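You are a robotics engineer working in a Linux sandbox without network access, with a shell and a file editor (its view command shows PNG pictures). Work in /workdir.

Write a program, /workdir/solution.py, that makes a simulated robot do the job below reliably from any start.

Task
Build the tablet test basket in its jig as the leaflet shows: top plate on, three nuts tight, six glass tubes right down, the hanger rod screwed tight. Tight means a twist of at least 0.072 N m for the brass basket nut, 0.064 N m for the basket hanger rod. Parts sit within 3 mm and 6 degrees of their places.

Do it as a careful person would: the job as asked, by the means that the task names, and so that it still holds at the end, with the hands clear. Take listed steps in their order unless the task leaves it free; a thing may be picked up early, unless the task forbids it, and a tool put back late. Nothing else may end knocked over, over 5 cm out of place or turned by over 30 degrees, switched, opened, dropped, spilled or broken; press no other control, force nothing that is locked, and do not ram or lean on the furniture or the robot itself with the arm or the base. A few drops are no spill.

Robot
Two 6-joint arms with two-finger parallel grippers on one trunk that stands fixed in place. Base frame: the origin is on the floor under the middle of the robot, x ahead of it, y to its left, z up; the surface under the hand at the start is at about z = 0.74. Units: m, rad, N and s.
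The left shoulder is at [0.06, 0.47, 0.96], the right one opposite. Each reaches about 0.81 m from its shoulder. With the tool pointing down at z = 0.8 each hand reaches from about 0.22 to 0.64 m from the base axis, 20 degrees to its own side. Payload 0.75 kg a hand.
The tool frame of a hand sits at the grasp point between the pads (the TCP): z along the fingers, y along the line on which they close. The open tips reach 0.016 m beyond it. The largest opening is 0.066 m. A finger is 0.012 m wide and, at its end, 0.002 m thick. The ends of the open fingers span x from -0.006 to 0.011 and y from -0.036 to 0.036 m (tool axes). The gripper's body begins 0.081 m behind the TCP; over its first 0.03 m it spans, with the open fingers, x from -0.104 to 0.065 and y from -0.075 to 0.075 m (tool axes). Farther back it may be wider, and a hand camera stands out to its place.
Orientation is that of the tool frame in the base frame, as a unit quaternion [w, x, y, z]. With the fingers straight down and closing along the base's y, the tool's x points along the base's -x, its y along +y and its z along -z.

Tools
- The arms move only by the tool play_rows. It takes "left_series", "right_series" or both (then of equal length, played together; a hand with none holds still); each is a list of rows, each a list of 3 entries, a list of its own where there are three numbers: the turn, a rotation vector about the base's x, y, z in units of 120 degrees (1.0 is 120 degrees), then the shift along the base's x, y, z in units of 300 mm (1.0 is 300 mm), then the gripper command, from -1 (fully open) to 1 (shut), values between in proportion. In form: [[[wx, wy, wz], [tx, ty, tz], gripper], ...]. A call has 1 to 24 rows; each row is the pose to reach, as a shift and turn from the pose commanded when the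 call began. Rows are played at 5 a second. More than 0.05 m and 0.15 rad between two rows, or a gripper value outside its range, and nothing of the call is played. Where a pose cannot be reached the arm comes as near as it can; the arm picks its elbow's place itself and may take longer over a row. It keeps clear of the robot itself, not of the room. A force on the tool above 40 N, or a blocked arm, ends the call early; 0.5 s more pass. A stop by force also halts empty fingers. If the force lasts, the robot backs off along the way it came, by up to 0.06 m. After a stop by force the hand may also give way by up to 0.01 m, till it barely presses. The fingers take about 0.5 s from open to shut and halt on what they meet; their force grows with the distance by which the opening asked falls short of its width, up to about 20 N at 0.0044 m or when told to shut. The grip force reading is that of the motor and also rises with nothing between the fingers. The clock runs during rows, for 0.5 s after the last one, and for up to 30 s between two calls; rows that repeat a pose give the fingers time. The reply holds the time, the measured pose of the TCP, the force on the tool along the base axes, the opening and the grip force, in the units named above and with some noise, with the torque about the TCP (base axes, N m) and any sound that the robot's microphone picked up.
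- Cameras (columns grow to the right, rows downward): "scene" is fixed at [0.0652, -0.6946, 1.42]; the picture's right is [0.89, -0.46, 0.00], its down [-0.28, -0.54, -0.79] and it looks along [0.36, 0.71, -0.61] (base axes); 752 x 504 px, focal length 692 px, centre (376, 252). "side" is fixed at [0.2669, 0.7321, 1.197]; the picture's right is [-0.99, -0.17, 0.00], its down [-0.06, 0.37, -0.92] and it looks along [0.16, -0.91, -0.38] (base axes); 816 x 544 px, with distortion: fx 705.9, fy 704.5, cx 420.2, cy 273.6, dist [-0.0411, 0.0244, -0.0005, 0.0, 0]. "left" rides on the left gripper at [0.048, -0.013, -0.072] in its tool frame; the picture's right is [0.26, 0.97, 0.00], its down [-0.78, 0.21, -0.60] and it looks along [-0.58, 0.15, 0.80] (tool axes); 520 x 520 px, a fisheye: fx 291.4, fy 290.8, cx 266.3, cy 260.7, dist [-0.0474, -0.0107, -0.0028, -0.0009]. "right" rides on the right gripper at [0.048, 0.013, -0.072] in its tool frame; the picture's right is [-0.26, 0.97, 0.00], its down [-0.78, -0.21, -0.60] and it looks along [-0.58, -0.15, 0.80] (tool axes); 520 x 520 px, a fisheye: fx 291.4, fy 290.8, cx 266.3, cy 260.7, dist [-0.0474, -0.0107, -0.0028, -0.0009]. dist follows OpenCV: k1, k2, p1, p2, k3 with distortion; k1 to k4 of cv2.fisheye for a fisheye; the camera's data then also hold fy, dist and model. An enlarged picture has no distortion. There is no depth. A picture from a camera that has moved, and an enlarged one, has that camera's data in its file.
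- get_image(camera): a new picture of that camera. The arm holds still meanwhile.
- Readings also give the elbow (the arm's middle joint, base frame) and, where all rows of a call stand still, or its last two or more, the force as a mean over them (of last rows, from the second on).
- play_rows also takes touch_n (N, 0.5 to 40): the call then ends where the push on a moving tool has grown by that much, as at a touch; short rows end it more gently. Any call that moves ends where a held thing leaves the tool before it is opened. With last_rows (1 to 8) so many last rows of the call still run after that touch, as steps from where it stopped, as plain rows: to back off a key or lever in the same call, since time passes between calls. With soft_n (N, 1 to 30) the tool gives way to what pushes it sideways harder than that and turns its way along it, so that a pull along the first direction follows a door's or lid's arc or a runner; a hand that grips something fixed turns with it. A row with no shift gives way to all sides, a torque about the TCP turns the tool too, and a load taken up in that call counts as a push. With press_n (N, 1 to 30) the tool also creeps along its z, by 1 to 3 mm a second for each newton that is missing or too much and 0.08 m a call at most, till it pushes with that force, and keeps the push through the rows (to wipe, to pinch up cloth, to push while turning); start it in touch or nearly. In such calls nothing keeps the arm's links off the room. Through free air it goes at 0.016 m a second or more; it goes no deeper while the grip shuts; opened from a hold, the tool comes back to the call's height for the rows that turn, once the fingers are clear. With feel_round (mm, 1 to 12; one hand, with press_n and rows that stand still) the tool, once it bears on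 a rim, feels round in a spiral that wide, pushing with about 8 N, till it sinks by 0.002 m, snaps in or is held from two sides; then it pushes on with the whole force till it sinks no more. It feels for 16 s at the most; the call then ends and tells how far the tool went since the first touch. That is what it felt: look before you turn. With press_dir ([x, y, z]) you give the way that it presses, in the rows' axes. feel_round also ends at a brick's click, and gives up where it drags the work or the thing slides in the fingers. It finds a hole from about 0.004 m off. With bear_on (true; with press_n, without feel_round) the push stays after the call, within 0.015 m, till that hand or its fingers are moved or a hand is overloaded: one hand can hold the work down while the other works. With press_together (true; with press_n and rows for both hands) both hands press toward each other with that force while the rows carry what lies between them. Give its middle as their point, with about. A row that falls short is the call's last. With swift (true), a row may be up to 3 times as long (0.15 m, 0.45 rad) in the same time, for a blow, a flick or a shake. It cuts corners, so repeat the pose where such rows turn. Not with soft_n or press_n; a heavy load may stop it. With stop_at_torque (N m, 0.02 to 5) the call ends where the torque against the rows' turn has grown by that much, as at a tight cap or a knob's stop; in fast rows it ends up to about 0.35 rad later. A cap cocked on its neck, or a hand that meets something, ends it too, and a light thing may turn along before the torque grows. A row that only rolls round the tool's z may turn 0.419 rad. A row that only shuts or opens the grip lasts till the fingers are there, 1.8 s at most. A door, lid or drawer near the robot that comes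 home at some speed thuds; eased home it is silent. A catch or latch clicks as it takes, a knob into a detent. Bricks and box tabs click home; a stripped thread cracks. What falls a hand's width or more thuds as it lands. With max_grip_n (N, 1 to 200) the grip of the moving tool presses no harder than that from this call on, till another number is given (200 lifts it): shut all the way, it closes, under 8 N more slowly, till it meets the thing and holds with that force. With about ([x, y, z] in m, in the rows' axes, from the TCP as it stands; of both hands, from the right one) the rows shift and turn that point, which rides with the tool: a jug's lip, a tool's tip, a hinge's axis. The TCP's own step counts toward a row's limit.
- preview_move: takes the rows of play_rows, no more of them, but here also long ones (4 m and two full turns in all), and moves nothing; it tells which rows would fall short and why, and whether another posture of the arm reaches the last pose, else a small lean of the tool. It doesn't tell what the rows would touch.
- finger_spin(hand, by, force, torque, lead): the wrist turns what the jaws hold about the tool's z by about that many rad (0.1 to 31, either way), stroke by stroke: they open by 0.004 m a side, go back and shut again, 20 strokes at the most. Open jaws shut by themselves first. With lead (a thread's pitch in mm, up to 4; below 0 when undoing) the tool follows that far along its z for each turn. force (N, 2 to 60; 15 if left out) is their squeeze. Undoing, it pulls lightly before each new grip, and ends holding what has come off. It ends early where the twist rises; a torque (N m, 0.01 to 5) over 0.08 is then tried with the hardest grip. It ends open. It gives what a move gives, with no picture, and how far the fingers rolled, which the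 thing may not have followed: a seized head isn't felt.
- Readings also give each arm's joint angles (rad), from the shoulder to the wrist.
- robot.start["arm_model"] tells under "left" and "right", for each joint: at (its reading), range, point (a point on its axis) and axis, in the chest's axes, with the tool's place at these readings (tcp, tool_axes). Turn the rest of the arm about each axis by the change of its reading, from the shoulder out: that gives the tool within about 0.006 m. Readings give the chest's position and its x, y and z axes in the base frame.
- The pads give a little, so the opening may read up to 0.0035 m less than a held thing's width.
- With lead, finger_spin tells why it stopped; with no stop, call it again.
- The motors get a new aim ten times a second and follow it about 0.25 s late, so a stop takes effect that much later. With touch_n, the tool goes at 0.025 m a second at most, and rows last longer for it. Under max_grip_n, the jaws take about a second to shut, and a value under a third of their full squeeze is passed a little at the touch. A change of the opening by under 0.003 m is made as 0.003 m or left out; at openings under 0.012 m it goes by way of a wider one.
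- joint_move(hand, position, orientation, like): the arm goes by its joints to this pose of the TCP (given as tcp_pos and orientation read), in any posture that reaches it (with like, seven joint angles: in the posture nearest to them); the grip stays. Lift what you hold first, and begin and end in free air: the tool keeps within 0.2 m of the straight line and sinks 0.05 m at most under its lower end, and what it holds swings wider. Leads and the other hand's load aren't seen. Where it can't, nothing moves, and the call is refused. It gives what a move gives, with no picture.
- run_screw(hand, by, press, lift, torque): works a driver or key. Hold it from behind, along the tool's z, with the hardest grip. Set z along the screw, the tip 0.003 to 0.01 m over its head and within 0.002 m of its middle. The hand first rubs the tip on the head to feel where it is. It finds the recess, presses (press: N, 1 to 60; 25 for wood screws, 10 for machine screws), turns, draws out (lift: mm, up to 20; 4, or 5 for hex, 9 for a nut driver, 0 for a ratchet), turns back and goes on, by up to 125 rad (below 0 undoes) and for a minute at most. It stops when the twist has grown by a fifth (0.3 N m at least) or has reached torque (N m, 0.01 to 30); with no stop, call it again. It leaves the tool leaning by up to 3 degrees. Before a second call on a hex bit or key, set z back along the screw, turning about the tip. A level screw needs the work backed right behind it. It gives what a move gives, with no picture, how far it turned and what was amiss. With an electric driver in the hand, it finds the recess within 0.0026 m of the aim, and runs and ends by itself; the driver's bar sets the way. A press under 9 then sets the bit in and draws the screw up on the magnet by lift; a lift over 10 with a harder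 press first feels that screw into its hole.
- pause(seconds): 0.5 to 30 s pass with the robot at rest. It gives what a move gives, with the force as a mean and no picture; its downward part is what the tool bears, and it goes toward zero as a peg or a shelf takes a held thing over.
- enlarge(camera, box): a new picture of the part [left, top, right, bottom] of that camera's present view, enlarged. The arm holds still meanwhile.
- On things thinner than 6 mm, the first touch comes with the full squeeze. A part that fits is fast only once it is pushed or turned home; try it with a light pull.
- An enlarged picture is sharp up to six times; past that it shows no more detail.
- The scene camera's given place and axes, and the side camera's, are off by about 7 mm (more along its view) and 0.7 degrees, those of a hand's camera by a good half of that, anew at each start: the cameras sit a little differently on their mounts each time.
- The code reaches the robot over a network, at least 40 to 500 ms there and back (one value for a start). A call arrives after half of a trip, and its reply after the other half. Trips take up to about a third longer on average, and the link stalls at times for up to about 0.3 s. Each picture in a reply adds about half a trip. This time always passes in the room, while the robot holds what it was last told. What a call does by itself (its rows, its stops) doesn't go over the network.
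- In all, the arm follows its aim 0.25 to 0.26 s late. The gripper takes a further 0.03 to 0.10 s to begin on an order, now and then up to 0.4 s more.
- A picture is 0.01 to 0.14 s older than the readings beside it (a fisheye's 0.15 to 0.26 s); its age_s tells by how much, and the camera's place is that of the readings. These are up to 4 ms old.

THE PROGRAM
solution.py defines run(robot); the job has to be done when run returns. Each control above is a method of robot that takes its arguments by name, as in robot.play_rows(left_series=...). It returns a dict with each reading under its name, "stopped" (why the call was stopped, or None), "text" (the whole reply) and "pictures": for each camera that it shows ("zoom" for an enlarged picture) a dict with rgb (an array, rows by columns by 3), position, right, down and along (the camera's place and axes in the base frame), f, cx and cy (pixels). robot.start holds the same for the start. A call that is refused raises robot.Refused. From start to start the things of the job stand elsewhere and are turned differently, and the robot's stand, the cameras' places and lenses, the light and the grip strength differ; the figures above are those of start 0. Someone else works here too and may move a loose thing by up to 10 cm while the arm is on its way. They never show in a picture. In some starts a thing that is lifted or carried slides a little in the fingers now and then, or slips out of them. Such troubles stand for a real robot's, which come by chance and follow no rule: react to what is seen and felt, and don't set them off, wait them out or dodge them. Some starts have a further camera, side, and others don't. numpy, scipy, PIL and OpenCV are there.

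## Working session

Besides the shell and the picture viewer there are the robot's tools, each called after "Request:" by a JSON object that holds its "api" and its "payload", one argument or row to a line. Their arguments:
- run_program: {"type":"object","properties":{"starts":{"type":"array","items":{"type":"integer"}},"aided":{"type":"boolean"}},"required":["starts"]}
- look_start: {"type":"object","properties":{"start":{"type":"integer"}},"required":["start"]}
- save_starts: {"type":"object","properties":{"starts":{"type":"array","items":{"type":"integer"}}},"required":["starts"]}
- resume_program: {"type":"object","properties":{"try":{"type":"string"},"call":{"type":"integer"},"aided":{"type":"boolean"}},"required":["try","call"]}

Start 0 reads:
time: 0.0
left_tcp_pos: [0.2718, 0.1019, 1.0685]
left_orientation: [-0.003, 0.0, 1.0, 0.006]
left_wrist_force: [0.6, -0.4, 0.3]
left_torque: [0.0, -0.03, 0.0]
left_width: 0.0659
left_grasp_force: 0.0
left_joint angles: [1.049, 0.239, 0.0, 1.229, 0.0, 1.688, 1.047]
left_elbow: [0.1239, 0.358, 1.237]
right_tcp_pos: [0.327, -0.1359, 1.0496]
right_orientation: [-0.004, 0.0, 1.0, -0.005]
right_wrist_force: [-0.9, 0.5, -0.3]
right_torque: [-0.01, 0.0, 0.01]
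right_width: 0.0659
right_grasp_force: 0.0
right_joint angles: [0.897, 0.244, 0.0, 1.285, 0.0, 1.625, 0.895]
right_elbow: [0.1411, -0.368, 1.237]
chest position: [-0.0001, 0.0001, 0.9599]
chest axes: [[1.0, 0.0, 0.0], [0.0, 1.0, 0.0], [0.0, 0.0, 1.0]]
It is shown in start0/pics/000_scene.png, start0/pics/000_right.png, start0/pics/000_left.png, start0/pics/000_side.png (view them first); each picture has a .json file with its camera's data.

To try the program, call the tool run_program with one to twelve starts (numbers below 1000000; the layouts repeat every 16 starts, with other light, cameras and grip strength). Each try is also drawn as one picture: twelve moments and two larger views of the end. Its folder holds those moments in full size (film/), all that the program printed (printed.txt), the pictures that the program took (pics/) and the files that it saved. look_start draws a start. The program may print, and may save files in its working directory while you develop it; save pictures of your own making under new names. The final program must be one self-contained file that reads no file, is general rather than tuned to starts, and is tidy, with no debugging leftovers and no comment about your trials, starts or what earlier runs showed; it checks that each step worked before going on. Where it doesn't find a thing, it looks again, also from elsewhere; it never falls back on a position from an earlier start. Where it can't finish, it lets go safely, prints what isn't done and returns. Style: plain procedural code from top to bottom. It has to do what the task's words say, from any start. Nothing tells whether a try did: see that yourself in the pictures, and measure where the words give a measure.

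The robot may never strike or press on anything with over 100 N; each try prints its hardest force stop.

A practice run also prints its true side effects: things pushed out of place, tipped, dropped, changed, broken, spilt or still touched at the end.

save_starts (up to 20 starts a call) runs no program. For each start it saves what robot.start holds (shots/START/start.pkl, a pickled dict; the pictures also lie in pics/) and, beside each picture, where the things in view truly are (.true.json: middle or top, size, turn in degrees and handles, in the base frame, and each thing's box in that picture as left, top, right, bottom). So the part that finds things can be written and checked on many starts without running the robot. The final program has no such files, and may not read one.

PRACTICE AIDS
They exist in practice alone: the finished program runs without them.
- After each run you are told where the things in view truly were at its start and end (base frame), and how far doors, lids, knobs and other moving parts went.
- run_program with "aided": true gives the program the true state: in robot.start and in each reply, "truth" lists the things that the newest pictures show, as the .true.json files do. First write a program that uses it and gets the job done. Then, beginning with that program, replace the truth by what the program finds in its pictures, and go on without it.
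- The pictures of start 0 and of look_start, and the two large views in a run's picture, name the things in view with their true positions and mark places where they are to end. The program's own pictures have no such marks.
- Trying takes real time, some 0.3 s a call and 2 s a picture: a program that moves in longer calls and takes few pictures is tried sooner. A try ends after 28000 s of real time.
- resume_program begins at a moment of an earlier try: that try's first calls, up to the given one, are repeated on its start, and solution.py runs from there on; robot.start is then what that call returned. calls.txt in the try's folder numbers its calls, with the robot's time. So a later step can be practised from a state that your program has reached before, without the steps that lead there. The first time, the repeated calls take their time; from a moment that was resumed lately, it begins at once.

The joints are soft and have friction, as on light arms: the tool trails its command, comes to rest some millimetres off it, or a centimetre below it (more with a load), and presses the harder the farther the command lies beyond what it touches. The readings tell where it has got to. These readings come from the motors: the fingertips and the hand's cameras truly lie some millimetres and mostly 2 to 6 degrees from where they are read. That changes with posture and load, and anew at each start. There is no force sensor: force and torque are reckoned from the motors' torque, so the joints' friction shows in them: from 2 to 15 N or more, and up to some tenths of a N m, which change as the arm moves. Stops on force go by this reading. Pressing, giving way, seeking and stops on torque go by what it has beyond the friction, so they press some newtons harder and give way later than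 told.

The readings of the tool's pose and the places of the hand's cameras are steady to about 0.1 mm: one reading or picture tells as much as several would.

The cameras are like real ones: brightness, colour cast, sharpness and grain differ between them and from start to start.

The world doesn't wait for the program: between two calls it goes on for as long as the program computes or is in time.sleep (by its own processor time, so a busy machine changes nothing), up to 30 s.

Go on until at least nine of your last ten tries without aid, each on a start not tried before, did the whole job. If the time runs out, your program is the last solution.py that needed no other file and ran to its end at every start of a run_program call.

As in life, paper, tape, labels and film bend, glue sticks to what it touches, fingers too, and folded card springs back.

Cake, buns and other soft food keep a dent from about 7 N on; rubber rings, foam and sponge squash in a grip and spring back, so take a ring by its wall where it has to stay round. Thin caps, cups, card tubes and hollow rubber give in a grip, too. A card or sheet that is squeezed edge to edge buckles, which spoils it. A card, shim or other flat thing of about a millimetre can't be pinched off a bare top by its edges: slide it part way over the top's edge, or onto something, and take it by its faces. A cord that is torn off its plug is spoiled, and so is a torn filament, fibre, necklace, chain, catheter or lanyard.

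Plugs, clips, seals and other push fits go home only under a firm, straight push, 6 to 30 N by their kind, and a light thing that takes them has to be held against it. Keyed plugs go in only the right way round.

```bash
cd /workdir; ls -laR . | head -60; cat start0/pics/*.json; nproc; free -g; python3 -V
```

```text
.:
total 16
drwxr-xr-x  4 agent agent 4096 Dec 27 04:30 .
drwxr-xr-x 22 root  root  4096 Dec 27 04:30 ..
drwxr-xr-x  2 agent agent 4096 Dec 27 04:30 pics
drwxr-xr-x  3 agent agent 4096 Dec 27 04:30 start0

./pics:
total 8
drwxr-xr-x 2 agent agent 4096 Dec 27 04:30 .
drwxr-xr-x 4 agent agent 4096 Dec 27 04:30 ..

./start0:
total 12
drwxr-xr-x 3 agent agent 4096 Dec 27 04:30 .
drwxr-xr-x 4 agent agent 4096 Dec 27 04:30 ..
drwxr-xr-x 2 agent agent 4096 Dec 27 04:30 pics

./start0/pics:
total 1992
drwxr-xr-x 2 agent agent   4096 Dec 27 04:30 .
drwxr-xr-x 3 agent agent   4096 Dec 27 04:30 ..
-rw-r--r-- 1 agent agent    276 Jan  1  1970 000_left.json
-rw-r--r-- 1 agent agent 355991 Jan  1  1970 000_left.png
-rw-r--r-- 1 agent agent    278 Jan  1  1970 000_right.json
-rw-r--r-- 1 agent agent 381154 Jan  1  1970 000_right.png
-rw-r--r-- 1 agent agent    196 Jan  1  1970 000_scene.json
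-rw-r--r-- 1 agent agent 579713 Jan  1  1970 000_scene.png
-rw-r--r-- 1 agent agent    274 Jan  1  1970 000_side.json
-rw-r--r-- 1 agent agent 689994 Jan  1  1970 000_side.png
{"position": [0.2232, 0.0876, 1.141], "right": [-0.2548, 0.9669, 0.0129], "down": [0.7794, 0.1974, 0.5947], "along": [0.5725, 0.1616, -0.8039], "f": 291.4, "cx": 266.3, "cy": 260.7, "fy": 290.8, "dist": [-0.0474, -0.0107, -0.0028, -0.0009], "model": "fisheye", "age_s": 0.237}{"position": [0.2788, -0.1225, 1.1223], "right": [0.256, 0.9666, -0.0117], "down": [0.7801, -0.1995, 0.5929], "along": [0.5708, -0.161, -0.8052], "f": 291.4, "cx": 266.3, "cy": 260.7, "fy": 290.8, "dist": [-0.0474, -0.0107, -0.0028, -0.0009], "model": "fisheye", "age_s": 0.232}{"position": [0.0652, -0.6946, 1.42], "right": [0.8886, -0.4586, 0.0], "down": [-0.2784, -0.5395, -0.7946], "along": [0.3644, 0.7061, -0.6071], "f": 692.4, "cx": 376.0, "cy": 252.0, "age_s": 0.04}{"position": [0.2669, 0.7321, 1.197], "right": [-0.9857, -0.1688, 0.0], "down": [-0.0642, 0.3748, -0.9249], "along": [0.1561, -0.9116, -0.3802], "f": 705.9, "cx": 420.2, "cy": 273.6, "fy": 704.5, "dist": [-0.0411, 0.0244, -0.0005, 0.0, 0], "model": "radial", "age_s": 0.024}2
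               total        used        free      shared  buff/cache   available
Mem:               3           0           3           0           0           3
Swap:              0           0           0
Python 3.13.15
```

View /workdir/start0/pics/000_scene.png

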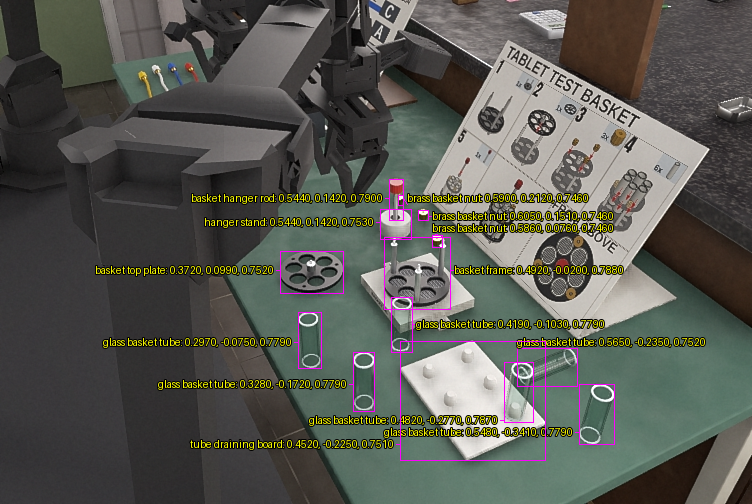

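View /workdir/start0/pics/000_right.png

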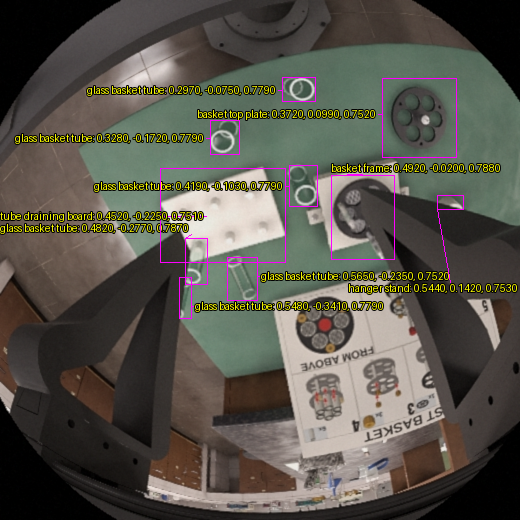

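View /workdir/start0/pics/000_left.png

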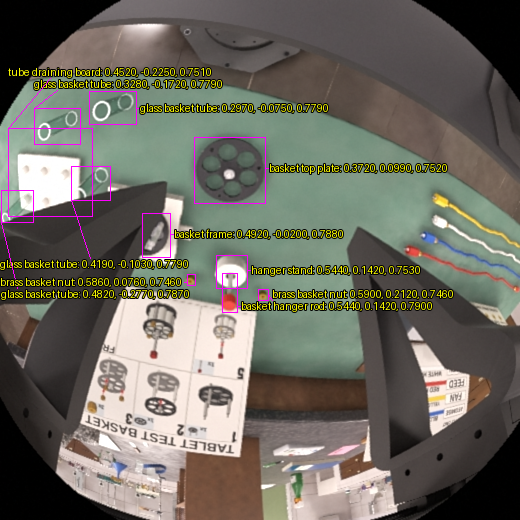

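View /workdir/start0/pics/000_side.png

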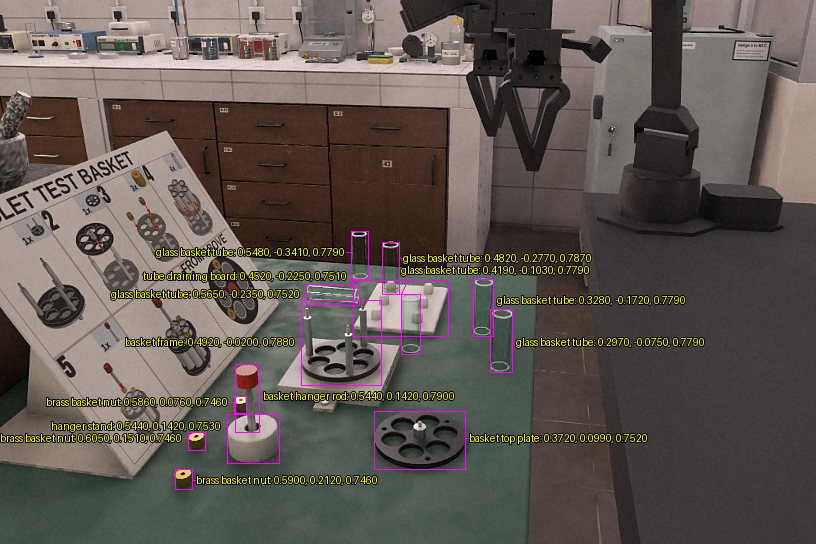

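Request:
{"api": "save_starts", "payload": {
  "starts": [0,1,2,3,4,5,6,7,8,9,10,11,12,13,14,15]
}}

```text
shots/0: start.pkl, pics/000_scene.true.json, pics/000_right.true.json, pics/000_left.true.json, pics/000_side.true.json
shots/1: start.pkl, pics/000_scene.true.json, pics/000_right.true.json, pics/000_left.true.json, pics/000_side.true.json
shots/2: start.pkl, pics/000_scene.true.json, pics/000_right.true.json, pics/000_left.true.json, pics/000_side.true.json
shots/3: start.pkl, pics/000_scene.true.json, pics/000_right.true.json, pics/000_left.true.json, pics/000_side.true.json
shots/4: start.pkl, pics/000_scene.true.json, pics/000_right.true.json, pics/000_left.true.json, pics/000_side.true.json
shots/5: start.pkl, pics/000_scene.true.json, pics/000_right.true.json, pics/000_left.true.json, pics/000_side.true.json
shots/6: start.pkl, pics/000_scene.true.json, pics/000_right.true.json, pics/000_left.true.json, pics/000_side.true.json
shots/7: start.pkl, pics/000_scene.true.json, pics/000_right.true.json, pics/000_left.true.json, pics/000_side.true.json
shots/8: start.pkl, pics/000_scene.true.json, pics/000_right.true.json, pics/000_left.true.json, pics/000_side.true.json
shots/9: start.pkl, pics/000_scene.true.json, pics/000_right.true.json, pics/000_left.true.json, pics/000_side.true.json
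shots/10: start.pkl, pics/000_scene.true.json, pics/000_right.true.json, pics/000_left.true.json, pics/000_side.true.json
shots/11: start.pkl, pics/000_scene.true.json, pics/000_right.true.json, pics/000_left.true.json, pics/000_side.true.json
shots/12: start.pkl, pics/000_scene.true.json, pics/000_right.true.json, pics/000_left.true.json, pics/000_side.true.json
shots/13: start.pkl, pics/000_scene.true.json, pics/000_right.true.json, pics/000_left.true.json, pics/000_side.true.json
shots/14: start.pkl, pics/000_scene.true.json, pics/000_right.true.json, pics/000_left.true.json, pics/000_side.true.json
shots/15: start.pkl, pics/000_scene.true.json, pics/000_right.true.json, pics/000_left.true.json, pics/000_side.true.json
```

```bash
cd /workdir; ls -R shots/0 shots/1; cat shots/0/pics/000_scene.true.json; python3 -c "
import pickle
d=pickle.load(open('shots/0/start.pkl','rb'))
for k,v in d.items():
    if k=='pictures':
        for c,p in v.items(): print(c,{a:(b.shape if hasattr(b,'shape') else b) for a,b in p.items()})
    else: print(k,':',v)
"; pip list 2>/dev/null
```

```text
shots/0:
pics
start.pkl

shots/0/pics:
000_left.json
000_left.png
000_left.true.json
000_right.json
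000_right.png
000_right.true.json
000_scene.json
000_scene.png
000_scene.true.json
000_side.json
000_side.png
000_side.true.json

shots/1:
pics
start.pkl

shots/1/pics:
000_left.json
000_left.png
000_left.true.json
000_right.json
000_right.png
000_right.true.json
000_scene.json
000_scene.png
000_scene.true.json
000_side.json
000_side.png
000_side.true.json
{"time_s": 0.0, "things": [{"name": "basket top plate", "centre": [0.372, 0.099, 0.752], "size": [0.098, 0.097, 0.024], "yaw": -99.0, "tilt": 0, "foot_top_z": [0.74, 0.764], "box": [280, 251, 343, 293]}, {"name": "glass basket tube", "centre": [0.297, -0.075, 0.779], "size": [0.024, 0.024, 0.078], "yaw": -32.0, "tilt": 0, "foot_top_z": [0.74, 0.817], "box": [298, 312, 321, 368]}, {"name": "glass basket tube", "centre": [0.328, -0.172, 0.779], "size": [0.024, 0.024, 0.078], "yaw": 83.0, "tilt": 0, "foot_top_z": [0.74, 0.817], "box": [353, 352, 374, 411]}, {"name": "glass basket tube", "centre": [0.548, -0.341, 0.779], "size": [0.024, 0.024, 0.078], "yaw": 119.0, "tilt": 0, "foot_top_z": [0.74, 0.817], "box": [579, 384, 614, 444]}, {"name": "glass basket tube", "centre": [0.419, -0.103, 0.779], "size": [0.024, 0.024, 0.078], "yaw": -3.0, "tilt": 0, "foot_top_z": [0.74, 0.817], "box": [391, 297, 412, 352]}, {"name": "glass basket tube", "centre": [0.565, -0.235, 0.752], "size": [0.024, 0.024, 0.078], "yaw": -91.0, "tilt": 90, "foot_top_z": [0.736, 0.769], "box": [517, 348, 577, 386]}, {"name": "glass basket tube", "centre": [0.482, -0.277, 0.787], "size": [0.024, 0.024, 0.078], "yaw": -90.0, "tilt": 0, "foot_top_z": [0.748, 0.825], "box": [504, 362, 533, 422]}, {"name": "brass basket nut", "centre": [0.605, 0.151, 0.746], "size": [0.015, 0.015, 0.013], "yaw": 25.0, "tilt": 0, "foot_top_z": [0.74, 0.753], "box": [418, 210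, 428, 220]}, {"name": "brass basket nut", "centre": [0.59, 0.212, 0.746], "size": [0.015, 0.015, 0.013], "yaw": 140.0, "tilt": 0, "foot_top_z": [0.74, 0.753], "box": [398, 195, 403, 205]}, {"name": "brass basket nut", "centre": [0.586, 0.076, 0.746], "size": [0.015, 0.015, 0.013], "yaw": 34.0, "tilt": 0, "foot_top_z": [0.74, 0.753], "box": [432, 235, 442, 247]}, {"name": "basket hanger rod", "centre": [0.544, 0.142, 0.79], "size": [0.022, 0.022, 0.09], "yaw": 98.0, "tilt": 0, "foot_top_z": [0.745, 0.835], "box": [389, 179, 403, 220]}, {"name": "tube draining board", "centre": [0.452, -0.225, 0.751], "size": [0.16, 0.116, 0.023], "yaw": -90.0, "tilt": 0, "foot_top_z": [0.74, 0.763], "box": [400, 341, 545, 460]}, {"name": "basket frame", "centre": [0.492, -0.02, 0.788], "size": [0.098, 0.098, 0.084], "yaw": -90.0, "tilt": 0, "foot_top_z": [0.746, 0.831], "box": [384, 237, 450, 309]}, {"name": "hanger stand", "centre": [0.544, 0.142, 0.753], "size": [0.052, 0.052, 0.026], "yaw": -82.0, "tilt": 0, "foot_top_z": [0.74, 0.766], "box": [380, 209, 411, 239]}]}stopped : None
text : time: 0.0
left_tcp_pos: [0.2718, 0.1019, 1.0685]
left_orientation: [-0.003, 0.0, 1.0, 0.006]
left_wrist_force: [0.6, -0.4, 0.3]
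left_torque: [0.0, -0.03, 0.0]
left_width: 0.0659
left_grasp_force: 0.0
left_joint angles: [1.049, 0.239, 0.0, 1.229, 0.0, 1.688, 1.047]
left_elbow: [0.1239, 0.358, 1.237]
right_tcp_pos: [0.327, -0.1359, 1.0496]
right_orientation: [-0.004, 0.0, 1.0, -0.005]
right_wrist_force: [-0.9, 0.5, -0.3]
right_torque: [-0.01, 0.0, 0.01]
right_width: 0.0659
right_grasp_force: 0.0
right_joint angles: [0.897, 0.244, 0.0, 1.285, 0.0, 1.625, 0.895]
right_elbow: [0.1411, -0.368, 1.237]
chest position: [-0.0001, 0.0001, 0.9599]
chest axes: [[1.0, 0.0, 0.0], [0.0, 1.0, 0.0], [0.0, 0.0, 1.0]]
time : 0.0
left_tcp_pos : [0.2718, 0.1019, 1.0685]
left_orientation : [-0.003, 0.0, 1.0, 0.006]
left_wrist_force : [0.6, -0.4, 0.3]
left_torque : [0.0, -0.03, 0.0]
left_width : 0.0659
left_grasp_force : 0.0
left_joint angles : [1.049, 0.239, 0.0, 1.229, 0.0, 1.688, 1.047]
left_elbow : [0.1239, 0.358, 1.237]
right_tcp_pos : [0.327, -0.1359, 1.0496]
right_orientation : [-0.004, 0.0, 1.0, -0.005]
right_wrist_force : [-0.9, 0.5, -0.3]
right_torque : [-0.01, 0.0, 0.01]
right_width : 0.0659
right_grasp_force : 0.0
right_joint angles : [0.897, 0.244, 0.0, 1.285, 0.0, 1.625, 0.895]
right_elbow : [0.1411, -0.368, 1.237]
chest position : [-0.0001, 0.0001, 0.9599]
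chest axes : [[1.0, 0.0, 0.0], [0.0, 1.0, 0.0], [0.0, 0.0, 1.0]]
scene {'position': (3,), 'right': (3,), 'down': (3,), 'along': (3,), 'f': 692.4, 'cx': 376.0, 'cy': 252.0, 'age_s': 0.04, 'rgb': (504, 752, 3)}
right {'position': (3,), 'right': (3,), 'down': (3,), 'along': (3,), 'f': 291.4, 'cx': 266.3, 'cy': 260.7, 'fy': 290.8, 'dist': (4,), 'model': 'fisheye', 'age_s': 0.232, 'rgb': (520, 520, 3)}
left {'position': (3,), 'right': (3,), 'down': (3,), 'along': (3,), 'f': 291.4, 'cx': 266.3, 'cy': 260.7, 'fy': 290.8, 'dist': (4,), 'model': 'fisheye', 'age_s': 0.237, 'rgb': (520, 520, 3)}
side {'position': (3,), 'right': (3,), 'down': (3,), 'along': (3,), 'f': 705.9, 'cx': 420.2, 'cy': 273.6, 'fy': 704.5, 'dist': (5,), 'model': 'radial', 'age_s': 0.024, 'rgb': (544, 816, 3)}
arm_model : {'left': {'at': [1.04912, 0.23928, 0.0, 1.22871, -0.00052, 1.68704, 1.04772], 'range': [[-3.05433, 3.05433], [-1.81514, 1.22173], [0.0, 0.0], [0.03491, 3.10669], [-3.05433, 3.05433], [-1.8326, 2.19911], [-3.05433, 3.05433]], 'point': [[0.06, 0.47, -0.048], [0.06, 0.47, 0.0], [0.06, 0.47, 0.0], [0.1243, 0.3582, 0.2773], [0.2234, 0.1857, 0.2978], [0.273, 0.0994, 0.3081], [0.2723, 0.1007, 0.2034]], 'axis': [[0.0, 0.0, -1.0], [0.867, 0.4983, 0.0], [0.0, 0.0, 0.0], [0.867, 0.4983, 0.0], [-0.4957, 0.8624, -0.1025], [0.867, 0.4983, 0.0004], [0.0063, -0.0119, 0.9999]], 'slides': [False, False, False, False, False, False, False], 'tcp': [0.2718, 0.1018, 0.1084], 'tool_axes': [[-1.0, 0.0006, 0.0055], [0.0007, 0.9999, 0.0119], [-0.0055, 0.0119, -0.9999]]}, 'right': {'at': [0.89658, 0.24417, 0.0, 1.28456, -0.00035, 1.6256, 0.89518], 'range': [[-3.05433, 3.05433], [-1.81514, 1.22173], [0.0, 0.0], [0.03491, 3.10669], [-3.05433, 3.05433], [-1.8326, 2.19911], [-3.05433, 3.05433]], 'point': [[0.06, -0.47, -0.0481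], [0.06, -0.47, 0.0], [0.06, -0.47, 0.0], [0.1413, -0.3682, 0.2767], [0.2661, -0.2121, 0.2851], [0.3285, -0.1341, 0.2893], [0.3277, -0.1351, 0.1846]], 'axis': [[0.0, 0.0, 1.0], [-0.7812, 0.6243, 0.0], [0.0, 0.0, 0.0], [-0.7812, 0.6243, 0.0], [0.6237, 0.7805, 0.0421], [-0.7812, 0.6243, -0.0003], [-0.0077, -0.0101, -0.9999]], 'slides': [False, False, False, False, False, False, False], 'tcp': [0.327, -0.1361, 0.0896], 'tool_axes': [[-1.0, -0.0005, 0.0069], [-0.0006, 0.9999, -0.0101], [-0.0069, -0.0101, -0.9999]]}}
```

```bash
cd /workdir; python3 -c "
import numpy, scipy, cv2, PIL; print(numpy.__version__, scipy.__version__, cv2.__version__, PIL.__version__)"
python3 -c "import matplotlib" ; python3 -c "import torch"; python3 -c "import mujoco"; which gcc g++ cc
mkdir -p dev; cat > dev/common.py <<'E'
import pickle, json, glob, os, numpy as np, cv2
def load(s):
    return pickle.load(open(f'/workdir/shots/{s}/start.pkl','rb'))
def truth(s):
    out=[]
    for f in sorted(glob.glob(f'/workdir/shots/{s}/pics/*.true.json')):
        for t in json.load(open(f))['things']:
            if not any(o['name']==t['name'] and o['centre']==t['centre'] for o in out): out.append(t)
    return out
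E
cd dev; python3 -c "
from common import *
for s in range(16):
    d=load(s); print('==',s,d['left_tcp_pos'],d['right_tcp_pos'],d['chest position'],list(d['pictures']), d['pictures']['scene']['position'])
    for t in sorted(truth(s),key=lambda t:t['name']): print('   ',t['name'],t['centre'],t['yaw'],t['tilt'],t['foot_top_z'])
"
```

```text
2.3.5 1.16.1 4.12.0 12.3.0
== 0 [0.2718, 0.1019, 1.0685] [0.327, -0.1359, 1.0496] [-0.0001, 0.0001, 0.9599] ['scene', 'right', 'left', 'side'] [ 0.0652 -0.6946  1.42  ]
    basket frame [0.492, -0.02, 0.788] -90.0 0 [0.746, 0.831]
    basket hanger rod [0.544, 0.142, 0.79] 98.0 0 [0.745, 0.835]
    basket top plate [0.372, 0.099, 0.752] -99.0 0 [0.74, 0.764]
    brass basket nut [0.605, 0.151, 0.746] 25.0 0 [0.74, 0.753]
    brass basket nut [0.59, 0.212, 0.746] 140.0 0 [0.74, 0.753]
    brass basket nut [0.586, 0.076, 0.746] 34.0 0 [0.74, 0.753]
    glass basket tube [0.297, -0.075, 0.779] -32.0 0 [0.74, 0.817]
    glass basket tube [0.328, -0.172, 0.779] 83.0 0 [0.74, 0.817]
    glass basket tube [0.548, -0.341, 0.779] 119.0 0 [0.74, 0.817]
    glass basket tube [0.419, -0.103, 0.779] -3.0 0 [0.74, 0.817]
    glass basket tube [0.565, -0.235, 0.752] -91.0 90 [0.736, 0.769]
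    glass basket tube [0.482, -0.277, 0.787] -90.0 0 [0.748, 0.825]
    hanger stand [0.544, 0.142, 0.753] -82.0 0 [0.74, 0.766]
    tube draining board [0.452, -0.225, 0.751] -90.0 0 [0.74, 0.763]
== 1 [0.3626, 0.329, 1.0932] [0.3538, 0.0031, 0.9675] [0.0, 0.0002, 0.96] ['scene', 'right', 'left', 'side'] [0.182  0.9393 1.2232]
    basket frame [0.442, 0.13, 0.788] -90.0 0 [0.746, 0.831]
    basket hanger rod [0.571, 0.336, 0.79] 124.0 0 [0.745, 0.835]
    basket leaflet [0.698, 0.03, 0.873] -97.0 0 [0.74, 1.005]
    basket top plate [0.34, 0.335, 0.752] -119.0 0 [0.74, 0.764]
    brass basket nut [0.369, 0.505, 0.746] 93.0 0 [0.74, 0.753]
    brass basket nut [0.43, 0.333, 0.746] 9.0 0 [0.74, 0.753]
    brass basket nut [0.448, 0.298, 0.746] 77.0 0 [0.74, 0.753]
    glass basket tube [0.389, 0.038, 0.761] 162.0 76 [0.74, 0.782]
    glass basket tube [0.379, -0.08, 0.787] -104.0 0 [0.748, 0.825]
    glass basket tube [0.288, -0.067, 0.779] 163.0 0 [0.74, 0.817]
    glass basket tube [0.345, 0.108, 0.779] -164.0 0 [0.74, 0.817]
    glass basket tube [0.421, -0.081, 0.787] -32.0 0 [0.748, 0.825]
    glass basket tube [0.425, -0.145, 0.787] -104.0 0 [0.748, 0.825]
    hanger stand [0.571, 0.336, 0.753] -56.0 0 [0.74, 0.766]
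    red hose plug [0.368, 0.605, 0.747] 180.0 90 [0.74, 0.755]
    tube draining board [0.408, -0.087, 0.751] -104.0 0 [0.74, 0.763]
== 2 [0.344, 0.299, 1.0599] [0.3475, -0.066, 0.9688] [0.0002, 0.0002, 0.9602] ['scene', 'right', 'left', 'side'] [0.1023 0.0762 1.7371]
    basket frame [0.442, 0.13, 0.788] -90.0 0 [0.746, 0.831]
    basket hanger rod [0.532, 0.306, 0.79] 70.0 0 [0.745, 0.835]
    basket leaflet [0.701, 0.199, 0.873] -96.0 0 [0.74, 1.005]
    basket top plate [0.342, 0.293, 0.752] -59.0 0 [0.74, 0.764]
    brass basket nut [0.395, 0.44, 0.746] -48.0 0 [0.74, 0.753]
    brass basket nut [0.44, 0.251, 0.746] 72.0 0 [0.74, 0.753]
    brass basket nut [0.539, 0.2, 0.746] 54.0 0 [0.74, 0.753]
    glass basket tube [0.301, 0.018, 0.779] 158.0 0 [0.74, 0.817]
    glass basket tube [0.33, -0.102, 0.787] -90.0 0 [0.748, 0.825]
    glass basket tube [0.288, -0.218, 0.752] 90.0 90 [0.74, 0.765]
    glass basket tube [0.343, 0.069, 0.779] -59.0 0 [0.74, 0.817]
    glass basket tube [0.39, -0.102, 0.787] -90.0 0 [0.748, 0.825]
    glass basket tube [0.468, -0.139, 0.779] -24.0 0 [0.74, 0.817]
    hanger stand [0.532, 0.306, 0.753] -110.0 0 [0.74, 0.766]
    red hose plug [0.368, 0.605, 0.747] 180.0 90 [0.74, 0.755]
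    tube draining board [0.36, -0.102, 0.751] -90.0 0 [0.74, 0.763]
== 3 [0.3525, 0.2252, 1.0329] [0.3456, -0.077, 1.0379] [0.0, -0.0001, 0.9602] ['scene', 'right', 'left', 'side'] [0.6597 0.908  1.7948]
    basket frame [0.492, 0.13, 0.788] -90.0 0 [0.746, 0.831]
    basket hanger rod [0.587, 0.337, 0.79] 87.0 0 [0.745, 0.835]
    basket leaflet [0.74, 0.118, 0.873] -88.0 0 [0.74, 1.005]
    basket top plate [0.355, 0.224, 0.752] -42.0 0 [0.74, 0.764]
    brass basket nut [0.517, 0.41, 0.746] 123.0 0 [0.74, 0.753]
    brass basket nut [0.553, 0.28, 0.746] 12.0 0 [0.74, 0.753]
    brass basket nut [0.448, 0.359, 0.746] -138.0 0 [0.74, 0.753]
    glass basket tube [0.295, 0.049, 0.787] 80.0 0 [0.748, 0.825]
    glass basket tube [0.311, -0.007, 0.787] -99.0 0 [0.748, 0.825]
    glass basket tube [0.303, -0.059, 0.787] -99.0 0 [0.748, 0.825]
    glass basket tube [0.541, 0.014, 0.779] -9.0 0 [0.74, 0.817]
    glass basket tube [0.371, -0.016, 0.787] -99.0 0 [0.748, 0.825]
    glass basket tube [0.607, -0.147, 0.779] 4.0 0 [0.74, 0.817]
    hanger stand [0.587, 0.337, 0.753] -93.0 0 [0.74, 0.766]
    tube draining board [0.341, -0.012, 0.751] -99.0 0 [0.74, 0.763]
== 4 [0.3617, 0.2636, 1.0654] [0.3439, -0.0828, 1.0381] [0.0, 0.0, 0.9601] ['scene', 'right', 'left', 'side'] [0.6933 0.6067 1.4527]
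    basket frame [0.442, 0.08, 0.788] -90.0 0 [0.746, 0.831]
    basket hanger rod [0.49, 0.241, 0.79] 88.0 0 [0.745, 0.835]
    basket leaflet [0.673, -0.023, 0.873] -97.0 0 [0.74, 1.005]
    basket top plate [0.363, 0.247, 0.752] -103.0 0 [0.74, 0.764]
    brass basket nut [0.479, 0.348, 0.746] 77.0 0 [0.74, 0.753]
    brass basket nut [0.571, 0.321, 0.746] -50.0 0 [0.74, 0.753]
    brass basket nut [0.494, 0.187, 0.746] -110.0 0 [0.74, 0.753]
    glass basket tube [0.269, 0.062, 0.779] -41.0 0 [0.74, 0.817]
    glass basket tube [0.332, -0.126, 0.787] -106.0 0 [0.748, 0.825]
    glass basket tube [0.297, -0.173, 0.787] 42.0 0 [0.748, 0.825]
    glass basket tube [0.491, -0.007, 0.779] -133.0 0 [0.74, 0.817]
    glass basket tube [0.467, -0.152, 0.752] 74.0 90 [0.736, 0.769]
    glass basket tube [0.376, -0.192, 0.787] -106.0 0 [0.748, 0.825]
    hanger stand [0.49, 0.241, 0.753] -92.0 0 [0.74, 0.766]
    red hose plug [0.368, 0.555, 0.747] 180.0 90 [0.74, 0.755]
    tube draining board [0.361, -0.134, 0.751] -106.0 0 [0.74, 0.763]
== 5 [0.3828, 0.2732, 1.0813] [0.3499, -0.0529, 0.9921] [0.0002, -0.0001, 0.9599] ['scene', 'right', 'left', 'side'] [0.8633 0.6038 1.8516]
    basket frame [0.392, 0.08, 0.788] -90.0 0 [0.746, 0.831]
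    basket hanger rod [0.461, 0.193, 0.79] 88.0 0 [0.745, 0.835]
    basket leaflet [0.633, -0.024, 0.873] -88.0 0 [0.74, 1.005]
    basket top plate [0.293, 0.216, 0.752] 9.0 0 [0.74, 0.764]
    brass basket nut [0.452, 0.419, 0.746] -151.0 0 [0.74, 0.753]
    brass basket nut [0.388, 0.3, 0.746] 9.0 0 [0.74, 0.753]
    brass basket nut [0.284, 0.11, 0.746] 99.0 0 [0.74, 0.753]
    glass basket tube [0.277, -0.105, 0.787] -83.0 0 [0.748, 0.825]
    glass basket tube [0.283, -0.157, 0.787] -83.0 0 [0.748, 0.825]
    glass basket tube [0.289, -0.209, 0.787] -83.0 0 [0.748, 0.825]
    glass basket tube [0.484, 0.064, 0.779] -36.0 0 [0.74, 0.817]
    glass basket tube [0.471, -0.144, 0.779] 156.0 0 [0.74, 0.817]
    glass basket tube [0.348, -0.202, 0.787] -83.0 0 [0.748, 0.825]
    hanger stand [0.461, 0.193, 0.753] -92.0 0 [0.74, 0.766]
    red hose plug [0.318, 0.555, 0.747] -180.0 90 [0.74, 0.755]
    tube draining board [0.313, -0.154, 0.751] -83.0 0 [0.74, 0.763]
== 6 [0.3761, 0.3045, 1.0167] [0.3527, -0.0238, 0.9681] [0.0001, -0.0001, 0.96] ['scene', 'right', 'left', 'side'] [0.9134 0.4177 1.4729]
    basket frame [0.492, 0.18, 0.788] -90.0 0 [0.746, 0.831]
    basket hanger rod [0.549, 0.348, 0.79] 89.0 0 [0.745, 0.835]
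    basket top plate [0.366, 0.324, 0.752] 20.0 0 [0.74, 0.764]
    brass basket nut [0.457, 0.351, 0.746] 160.0 0 [0.74, 0.753]
    brass basket nut [0.612, 0.288, 0.746] 122.0 0 [0.74, 0.753]
    brass basket nut [0.544, 0.267, 0.746] 113.0 0 [0.74, 0.753]
    glass basket tube [0.422, 0.027, 0.787] -90.0 0 [0.748, 0.825]
    glass basket tube [0.373, 0.03, 0.779] 109.0 0 [0.74, 0.817]
    glass basket tube [0.359, -0.049, 0.779] -62.0 0 [0.74, 0.817]
    glass basket tube [0.566, 0.075, 0.779] 123.0 0 [0.74, 0.817]
    glass basket tube [0.482, -0.025, 0.787] -90.0 0 [0.748, 0.825]
    glass basket tube [0.619, -0.065, 0.779] 64.0 0 [0.74, 0.817]
    hanger stand [0.549, 0.348, 0.753] -91.0 0 [0.74, 0.766]
    red hose plug [0.418, 0.655, 0.747] -180.0 90 [0.74, 0.755]
    tube draining board [0.452, -0.025, 0.751] -90.0 0 [0.74, 0.763]
    yellow hose plug [0.304, 0.651, 0.747] -180.0 90 [0.74, 0.755]
== 7 [0.3933, 0.1424, 0.9698] [0.2934, -0.1987, 1.1004] [-0.0002, -0.0, 0.9599] ['scene', 'right', 'left', 'side'] [0.8532 0.4072 1.4181]
    basket frame [0.442, -0.07, 0.788] -90.0 0 [0.746, 0.831]
    basket hanger rod [0.565, -0.021, 0.79] 96.0 0 [0.745, 0.835]
    basket leaflet [0.71, 0.015, 0.873] -90.0 0 [0.74, 1.005]
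    basket top plate [0.363, 0.112, 0.752] 109.0 0 [0.74, 0.764]
    blue hose plug [0.33, 0.423, 0.747] 180.0 90 [0.74, 0.755]
    brass basket nut [0.485, 0.27, 0.746] 73.0 0 [0.74, 0.753]
    brass basket nut [0.495, 0.197, 0.746] -80.0 0 [0.74, 0.753]
    brass basket nut [0.479, 0.068, 0.746] 105.0 0 [0.74, 0.753]
    glass basket tube [0.322, -0.201, 0.787] 144.0 0 [0.748, 0.825]
    glass basket tube [0.307, -0.261, 0.787] -64.0 0 [0.748, 0.825]
    glass basket tube [0.362, -0.391, 0.779] 68.0 0 [0.74, 0.817]
    glass basket tube [0.535, -0.16, 0.779] 20.0 0 [0.74, 0.817]
    glass basket tube [0.361, -0.234, 0.787] -64.0 0 [0.748, 0.825]
    glass basket tube [0.384, -0.281, 0.787] -64.0 0 [0.748, 0.825]
    hanger stand [0.565, -0.021, 0.753] -84.0 0 [0.74, 0.766]
    red hose plug [0.368, 0.405, 0.747] 180.0 90 [0.74, 0.755]
== 8 [0.4074, 0.2752, 1.0554] [0.273, -0.0981, 1.0758] [0.0002, -0.0, 0.9598] ['scene', 'right', 'left', 'side'] [ 0.1407 -0.6019  1.3972]
    basket frame [0.392, 0.08, 0.788] -90.0 0 [0.746, 0.831]
    basket hanger rod [0.549, 0.257, 0.79] 71.0 0 [0.745, 0.835]
    basket leaflet [0.64, -0.014, 0.873] -83.0 0 [0.74, 1.005]
    basket top plate [0.276, 0.274, 0.752] 0.0 0 [0.74, 0.764]
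    brass basket nut [0.452, 0.276, 0.746] -127.0 0 [0.74, 0.753]
    brass basket nut [0.489, 0.143, 0.746] 39.0 0 [0.74, 0.753]
    brass basket nut [0.427, 0.183, 0.746] 71.0 0 [0.74, 0.753]
    glass basket tube [0.331, -0.065, 0.787] -99.0 0 [0.748, 0.825]
    glass basket tube [0.323, -0.116, 0.787] -99.0 0 [0.748, 0.825]
    glass basket tube [0.315, -0.167, 0.787] -99.0 0 [0.748, 0.825]
    glass basket tube [0.438, 0.001, 0.779] -137.0 0 [0.74, 0.817]
    glass basket tube [0.4, -0.135, 0.787] 91.0 0 [0.748, 0.825]
    glass basket tube [0.465, -0.191, 0.779] 155.0 0 [0.74, 0.817]
    hanger stand [0.549, 0.257, 0.753] -109.0 0 [0.74, 0.766]
    red hose plug [0.318, 0.555, 0.747] -180.0 90 [0.74, 0.755]
    tube draining board [0.353, -0.121, 0.751] -99.0 0 [0.74, 0.763]
== 9 [0.3319, 0.1244, 0.9959] [0.3163, -0.1598, 1.055] [-0.0001, 0.0001, 0.9599] ['scene', 'right', 'left', 'side'] [ 0.2071 -0.5979  1.4217]
    basket frame [0.492, 0.03, 0.788] -90.0 0 [0.746, 0.831]
    basket hanger rod [0.589, 0.244, 0.79] 83.0 0 [0.745, 0.835]
    basket top plate [0.351, 0.133, 0.752] -136.0 0 [0.74, 0.764]
    brass basket nut [0.48, 0.331, 0.746] 111.0 0 [0.74, 0.753]
    brass basket nut [0.61, 0.14, 0.746] 87.0 0 [0.74, 0.753]
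    brass basket nut [0.593, 0.095, 0.746] -17.0 0 [0.74, 0.753]
    glass basket tube [0.493, -0.178, 0.787] -1.0 0 [0.748, 0.825]
    glass basket tube [0.476, -0.216, 0.787] -93.0 0 [0.748, 0.825]
    glass basket tube [0.371, -0.205, 0.779] 48.0 0 [0.74, 0.817]
    glass basket tube [0.485, -0.113, 0.757] 87.0 82 [0.74, 0.774]
    glass basket tube [0.555, -0.227, 0.787] 144.0 0 [0.748, 0.825]
    glass basket tube [0.533, -0.271, 0.787] -93.0 0 [0.748, 0.825]
    hanger stand [0.589, 0.244, 0.753] -97.0 0 [0.74, 0.766]
    tube draining board [0.506, -0.218, 0.751] -93.0 0 [0.74, 0.763]
== 10 [0.3604, 0.2683, 1.0842] [0.2863, -0.0471, 1.0642] [0.0002, -0.0001, 0.96] ['scene', 'right', 'left', 'side'] [0.5298 0.7786 1.4506]
    basket frame [0.442, 0.13, 0.788] -90.0 0 [0.746, 0.831]
    basket hanger rod [0.525, 0.336, 0.79] 94.0 0 [0.745, 0.835]
    basket leaflet [0.689, 0.255, 0.873] -93.0 0 [0.74, 1.005]
    basket top plate [0.379, 0.348, 0.752] 85.0 0 [0.74, 0.764]
    brass basket nut [0.507, 0.458, 0.746] -59.0 0 [0.74, 0.753]
    brass basket nut [0.436, 0.251, 0.746] 58.0 0 [0.74, 0.753]
    brass basket nut [0.544, 0.226, 0.746] -59.0 0 [0.74, 0.753]
    glass basket tube [0.299, 0.038, 0.779] 110.0 0 [0.74, 0.817]
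    glass basket tube [0.436, -0.062, 0.787] -85.0 0 [0.748, 0.825]
    glass basket tube [0.447, -0.203, 0.779] -131.0 0 [0.74, 0.817]
    glass basket tube [0.531, 0.076, 0.753] -180.0 90 [0.737, 0.768]
    glass basket tube [0.496, -0.056, 0.787] -85.0 0 [0.748, 0.825]
    glass basket tube [0.46, -0.139, 0.787] 19.0 0 [0.748, 0.825]
    hanger stand [0.525, 0.336, 0.753] -86.0 0 [0.74, 0.766]
    tube draining board [0.466, -0.059, 0.751] -85.0 0 [0.74, 0.763]
== 11 [0.3792, 0.3383, 1.021] [0.3487, -0.0573, 0.9688] [0.0001, -0.0001, 0.96] ['scene', 'right', 'left', 'side'] [ 0.9784 -0.1225  1.3223]
    basket frame [0.442, 0.13, 0.788] -90.0 0 [0.746, 0.831]
    basket hanger rod [0.55, 0.33, 0.79] 113.0 0 [0.745, 0.835]
    basket leaflet [0.686, 0.05, 0.873] -93.0 0 [0.74, 1.005]
    basket top plate [0.313, 0.225, 0.752] 169.0 0 [0.74, 0.764]
    brass basket nut [0.422, 0.363, 0.746] 6.0 0 [0.74, 0.753]
    brass basket nut [0.484, 0.299, 0.746] -87.0 0 [0.74, 0.753]
    brass basket nut [0.548, 0.255, 0.746] -167.0 0 [0.74, 0.753]
    glass basket tube [0.321, 0.053, 0.779] -139.0 0 [0.74, 0.817]
    glass basket tube [0.387, 0.004, 0.779] -88.0 0 [0.74, 0.817]
    glass basket tube [0.308, -0.075, 0.779] 16.0 0 [0.74, 0.817]
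    glass basket tube [0.491, 0.039, 0.779] 111.0 0 [0.74, 0.817]
    glass basket tube [0.45, -0.119, 0.787] -86.0 0 [0.748, 0.825]
    glass basket tube [0.453, -0.171, 0.787] -86.0 0 [0.748, 0.825]
    hanger stand [0.55, 0.33, 0.753] -67.0 0 [0.74, 0.766]
    red hose plug [0.368, 0.605, 0.747] 180.0 90 [0.74, 0.755]
    tube draining board [0.42, -0.121, 0.751] -86.0 0 [0.74, 0.763]
== 12 [0.3248, 0.141, 1.0086] [0.3382, -0.1044, 1.0307] [-0.0001, 0.0001, 0.96] ['scene', 'right', 'left', 'side'] [-0.2669 -1.2142  1.6805]
    basket frame [0.442, 0.03, 0.788] -90.0 0 [0.746, 0.831]
    basket hanger rod [0.579, 0.205, 0.79] 100.0 0 [0.745, 0.835]
    basket leaflet [0.711, -0.057, 0.873] -89.0 0 [0.74, 1.005]
    basket top plate [0.339, 0.189, 0.752] -161.0 0 [0.74, 0.764]
    brass basket nut [0.349, 0.315, 0.746] 60.0 0 [0.74, 0.753]
    brass basket nut [0.563, 0.14, 0.746] -20.0 0 [0.74, 0.753]
    brass basket nut [0.551, 0.076, 0.746] -131.0 0 [0.74, 0.753]
    glass basket tube [0.35, -0.099, 0.787] -92.0 0 [0.748, 0.825]
    glass basket tube [0.349, -0.151, 0.787] -92.0 0 [0.748, 0.825]
    glass basket tube [0.374, -0.279, 0.779] 136.0 0 [0.74, 0.817]
    glass basket tube [0.496, -0.075, 0.779] 42.0 0 [0.74, 0.817]
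    glass basket tube [0.409, -0.153, 0.787] -92.0 0 [0.748, 0.825]
    glass basket tube [0.512, -0.216, 0.779] -56.0 0 [0.74, 0.817]
    hanger stand [0.579, 0.205, 0.753] -80.0 0 [0.74, 0.766]
    tube draining board [0.379, -0.152, 0.751] -92.0 0 [0.74, 0.763]
    yellow hose plug [0.254, 0.501, 0.747] -180.0 90 [0.74, 0.755]
== 13 [0.2738, 0.095, 1.076] [0.3167, -0.7292, 1.0675] [-0.0, 0.0, 0.96] ['scene', 'right', 'left', 'side'] [0.1454 0.7243 1.2112]
    basket frame [0.492, -0.02, 0.788] -90.0 0 [0.746, 0.831]
    basket hanger rod [0.582, 0.147, 0.79] 69.0 0 [0.745, 0.835]
    basket top plate [0.358, 0.072, 0.752] -173.0 0 [0.74, 0.764]
    brass basket nut [0.491, 0.299, 0.746] 138.0 0 [0.74, 0.753]
    brass basket nut [0.393, 0.177, 0.746] -98.0 0 [0.74, 0.753]
    brass basket nut [0.444, 0.097, 0.746] 168.0 0 [0.74, 0.753]
    glass basket tube [0.307, -0.029, 0.779] 26.0 0 [0.74, 0.817]
    glass basket tube [0.348, -0.1, 0.779] -154.0 0 [0.74, 0.817]
    glass basket tube [0.595, -0.329, 0.787] 58.0 0 [0.748, 0.825]
    glass basket tube [0.567, -0.122, 0.779] 103.0 0 [0.74, 0.817]
    glass basket tube [0.583, -0.257, 0.787] -37.0 0 [0.748, 0.825]
    glass basket tube [0.63, -0.295, 0.787] -65.0 0 [0.748, 0.825]
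    hanger stand [0.582, 0.147, 0.753] -111.0 0 [0.74, 0.766]
== 14 [0.4225, 0.3205, 1.0496] [0.3397, -0.0985, 0.9955] [0.0, -0.0001, 0.96] ['scene', 'right', 'left', 'side'] [0.8262 0.5749 1.4215]
    basket frame [0.492, 0.08, 0.788] -90.0 0 [0.746, 0.831]
    basket hanger rod [0.57, 0.29, 0.79] 103.0 0 [0.745, 0.835]
    basket top plate [0.357, 0.27, 0.752] -138.0 0 [0.74, 0.764]
    blue hose plug [0.38, 0.573, 0.747] -180.0 90 [0.74, 0.755]
    brass basket nut [0.483, 0.392, 0.746] -32.0 0 [0.74, 0.753]
    brass basket nut [0.465, 0.235, 0.746] -81.0 0 [0.74, 0.753]
    brass basket nut [0.398, 0.146, 0.746] -75.0 0 [0.74, 0.753]
    glass basket tube [0.341, -0.115, 0.787] -60.0 0 [0.748, 0.825]
    glass basket tube [0.388, -0.158, 0.787] 49.0 0 [0.748, 0.825]
    glass basket tube [0.325, -0.243, 0.752] -60.0 90 [0.736, 0.769]
    glass basket tube [0.537, -0.037, 0.779] 119.0 0 [0.74, 0.817]
    glass basket tube [0.439, -0.112, 0.787] 94.0 0 [0.748, 0.825]
    glass basket tube [0.645, -0.167, 0.779] 26.0 0 [0.74, 0.817]
    hanger stand [0.57, 0.29, 0.753] -77.0 0 [0.74, 0.766]
    red hose plug [0.418, 0.555, 0.747] -180.0 90 [0.74, 0.755]
    tube draining board [0.393, -0.145, 0.751] -60.0 0 [0.74, 0.763]
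== 15 [0.3161, 0.1599, 1.0816] [0.2769, -0.0859, 1.0774] [-0.0002, -0.0001, 0.96] ['scene', 'right', 'left', 'side'] [0.639  0.4573 1.6195]
    basket frame [0.442, 0.08, 0.788] -90.0 0 [0.746, 0.831]
    basket hanger rod [0.558, 0.292, 0.79] 78.0 0 [0.745, 0.835]
    basket top plate [0.31, 0.312, 0.752] -151.0 0 [0.74, 0.764]
    brass basket nut [0.432, 0.399, 0.746] -43.0 0 [0.74, 0.753]
    brass basket nut [0.425, 0.207, 0.746] 90.0 0 [0.74, 0.753]
    brass basket nut [0.334, 0.11, 0.746] -59.0 0 [0.74, 0.753]
    glass basket tube [0.337, 0.004, 0.779] -84.0 0 [0.74, 0.817]
    glass basket tube [0.371, -0.167, 0.787] -77.0 0 [0.748, 0.825]
    glass basket tube [0.293, -0.227, 0.779] 138.0 0 [0.74, 0.817]
    glass basket tube [0.434, -0.042, 0.779] -179.0 0 [0.74, 0.817]
    glass basket tube [0.43, -0.154, 0.787] -77.0 0 [0.748, 0.825]
    glass basket tube [0.441, -0.205, 0.787] -77.0 0 [0.748, 0.825]
    hanger stand [0.558, 0.292, 0.753] -102.0 0 [0.74, 0.766]
    tube draining board [0.401, -0.161, 0.751] -77.0 0 [0.74, 0.763]Traceback (most recent call last):
  File "<string>", line 1, in <module>
    import matplotlib
ModuleNotFoundError: No module named 'matplotlib'
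Traceback (most recent call last):
  File "<string>", line 1, in <module>
    import torch
ModuleNotFoundError: No module named 'torch'
which: no gcc in (/usr/local/sbin:/usr/local/bin:/usr/sbin:/usr/bin:/sbin:/bin)
which: no g++ in (/usr/local/sbin:/usr/local/bin:/usr/sbin:/usr/bin:/sbin:/bin)
which: no cc in (/usr/local/sbin:/usr/local/bin:/usr/sbin:/usr/bin:/sbin:/bin)
```

```bash
cd /workdir/dev; python3 -c "
from common import *
for k in range(4):
    ims=[load(s)['pictures']['scene']['rgb'] for s in range(4*k,4*k+4)]
    print([i.shape for i in ims])
    im=np.vstack([np.hstack(ims[:2]),np.hstack(ims[2:])])
    cv2.imwrite(f'scenes{k}.png',im[:,:,::-1])
"
```

```text
[(504, 752, 3), (504, 752, 3), (504, 752, 3), (504, 752, 3)]
[(504, 752, 3), (504, 752, 3), (504, 752, 3), (504, 752, 3)]
[(504, 752, 3), (504, 752, 3), (504, 752, 3), (504, 752, 3)]
[(504, 752, 3), (504, 752, 3), (504, 752, 3), (504, 752, 3)]
```

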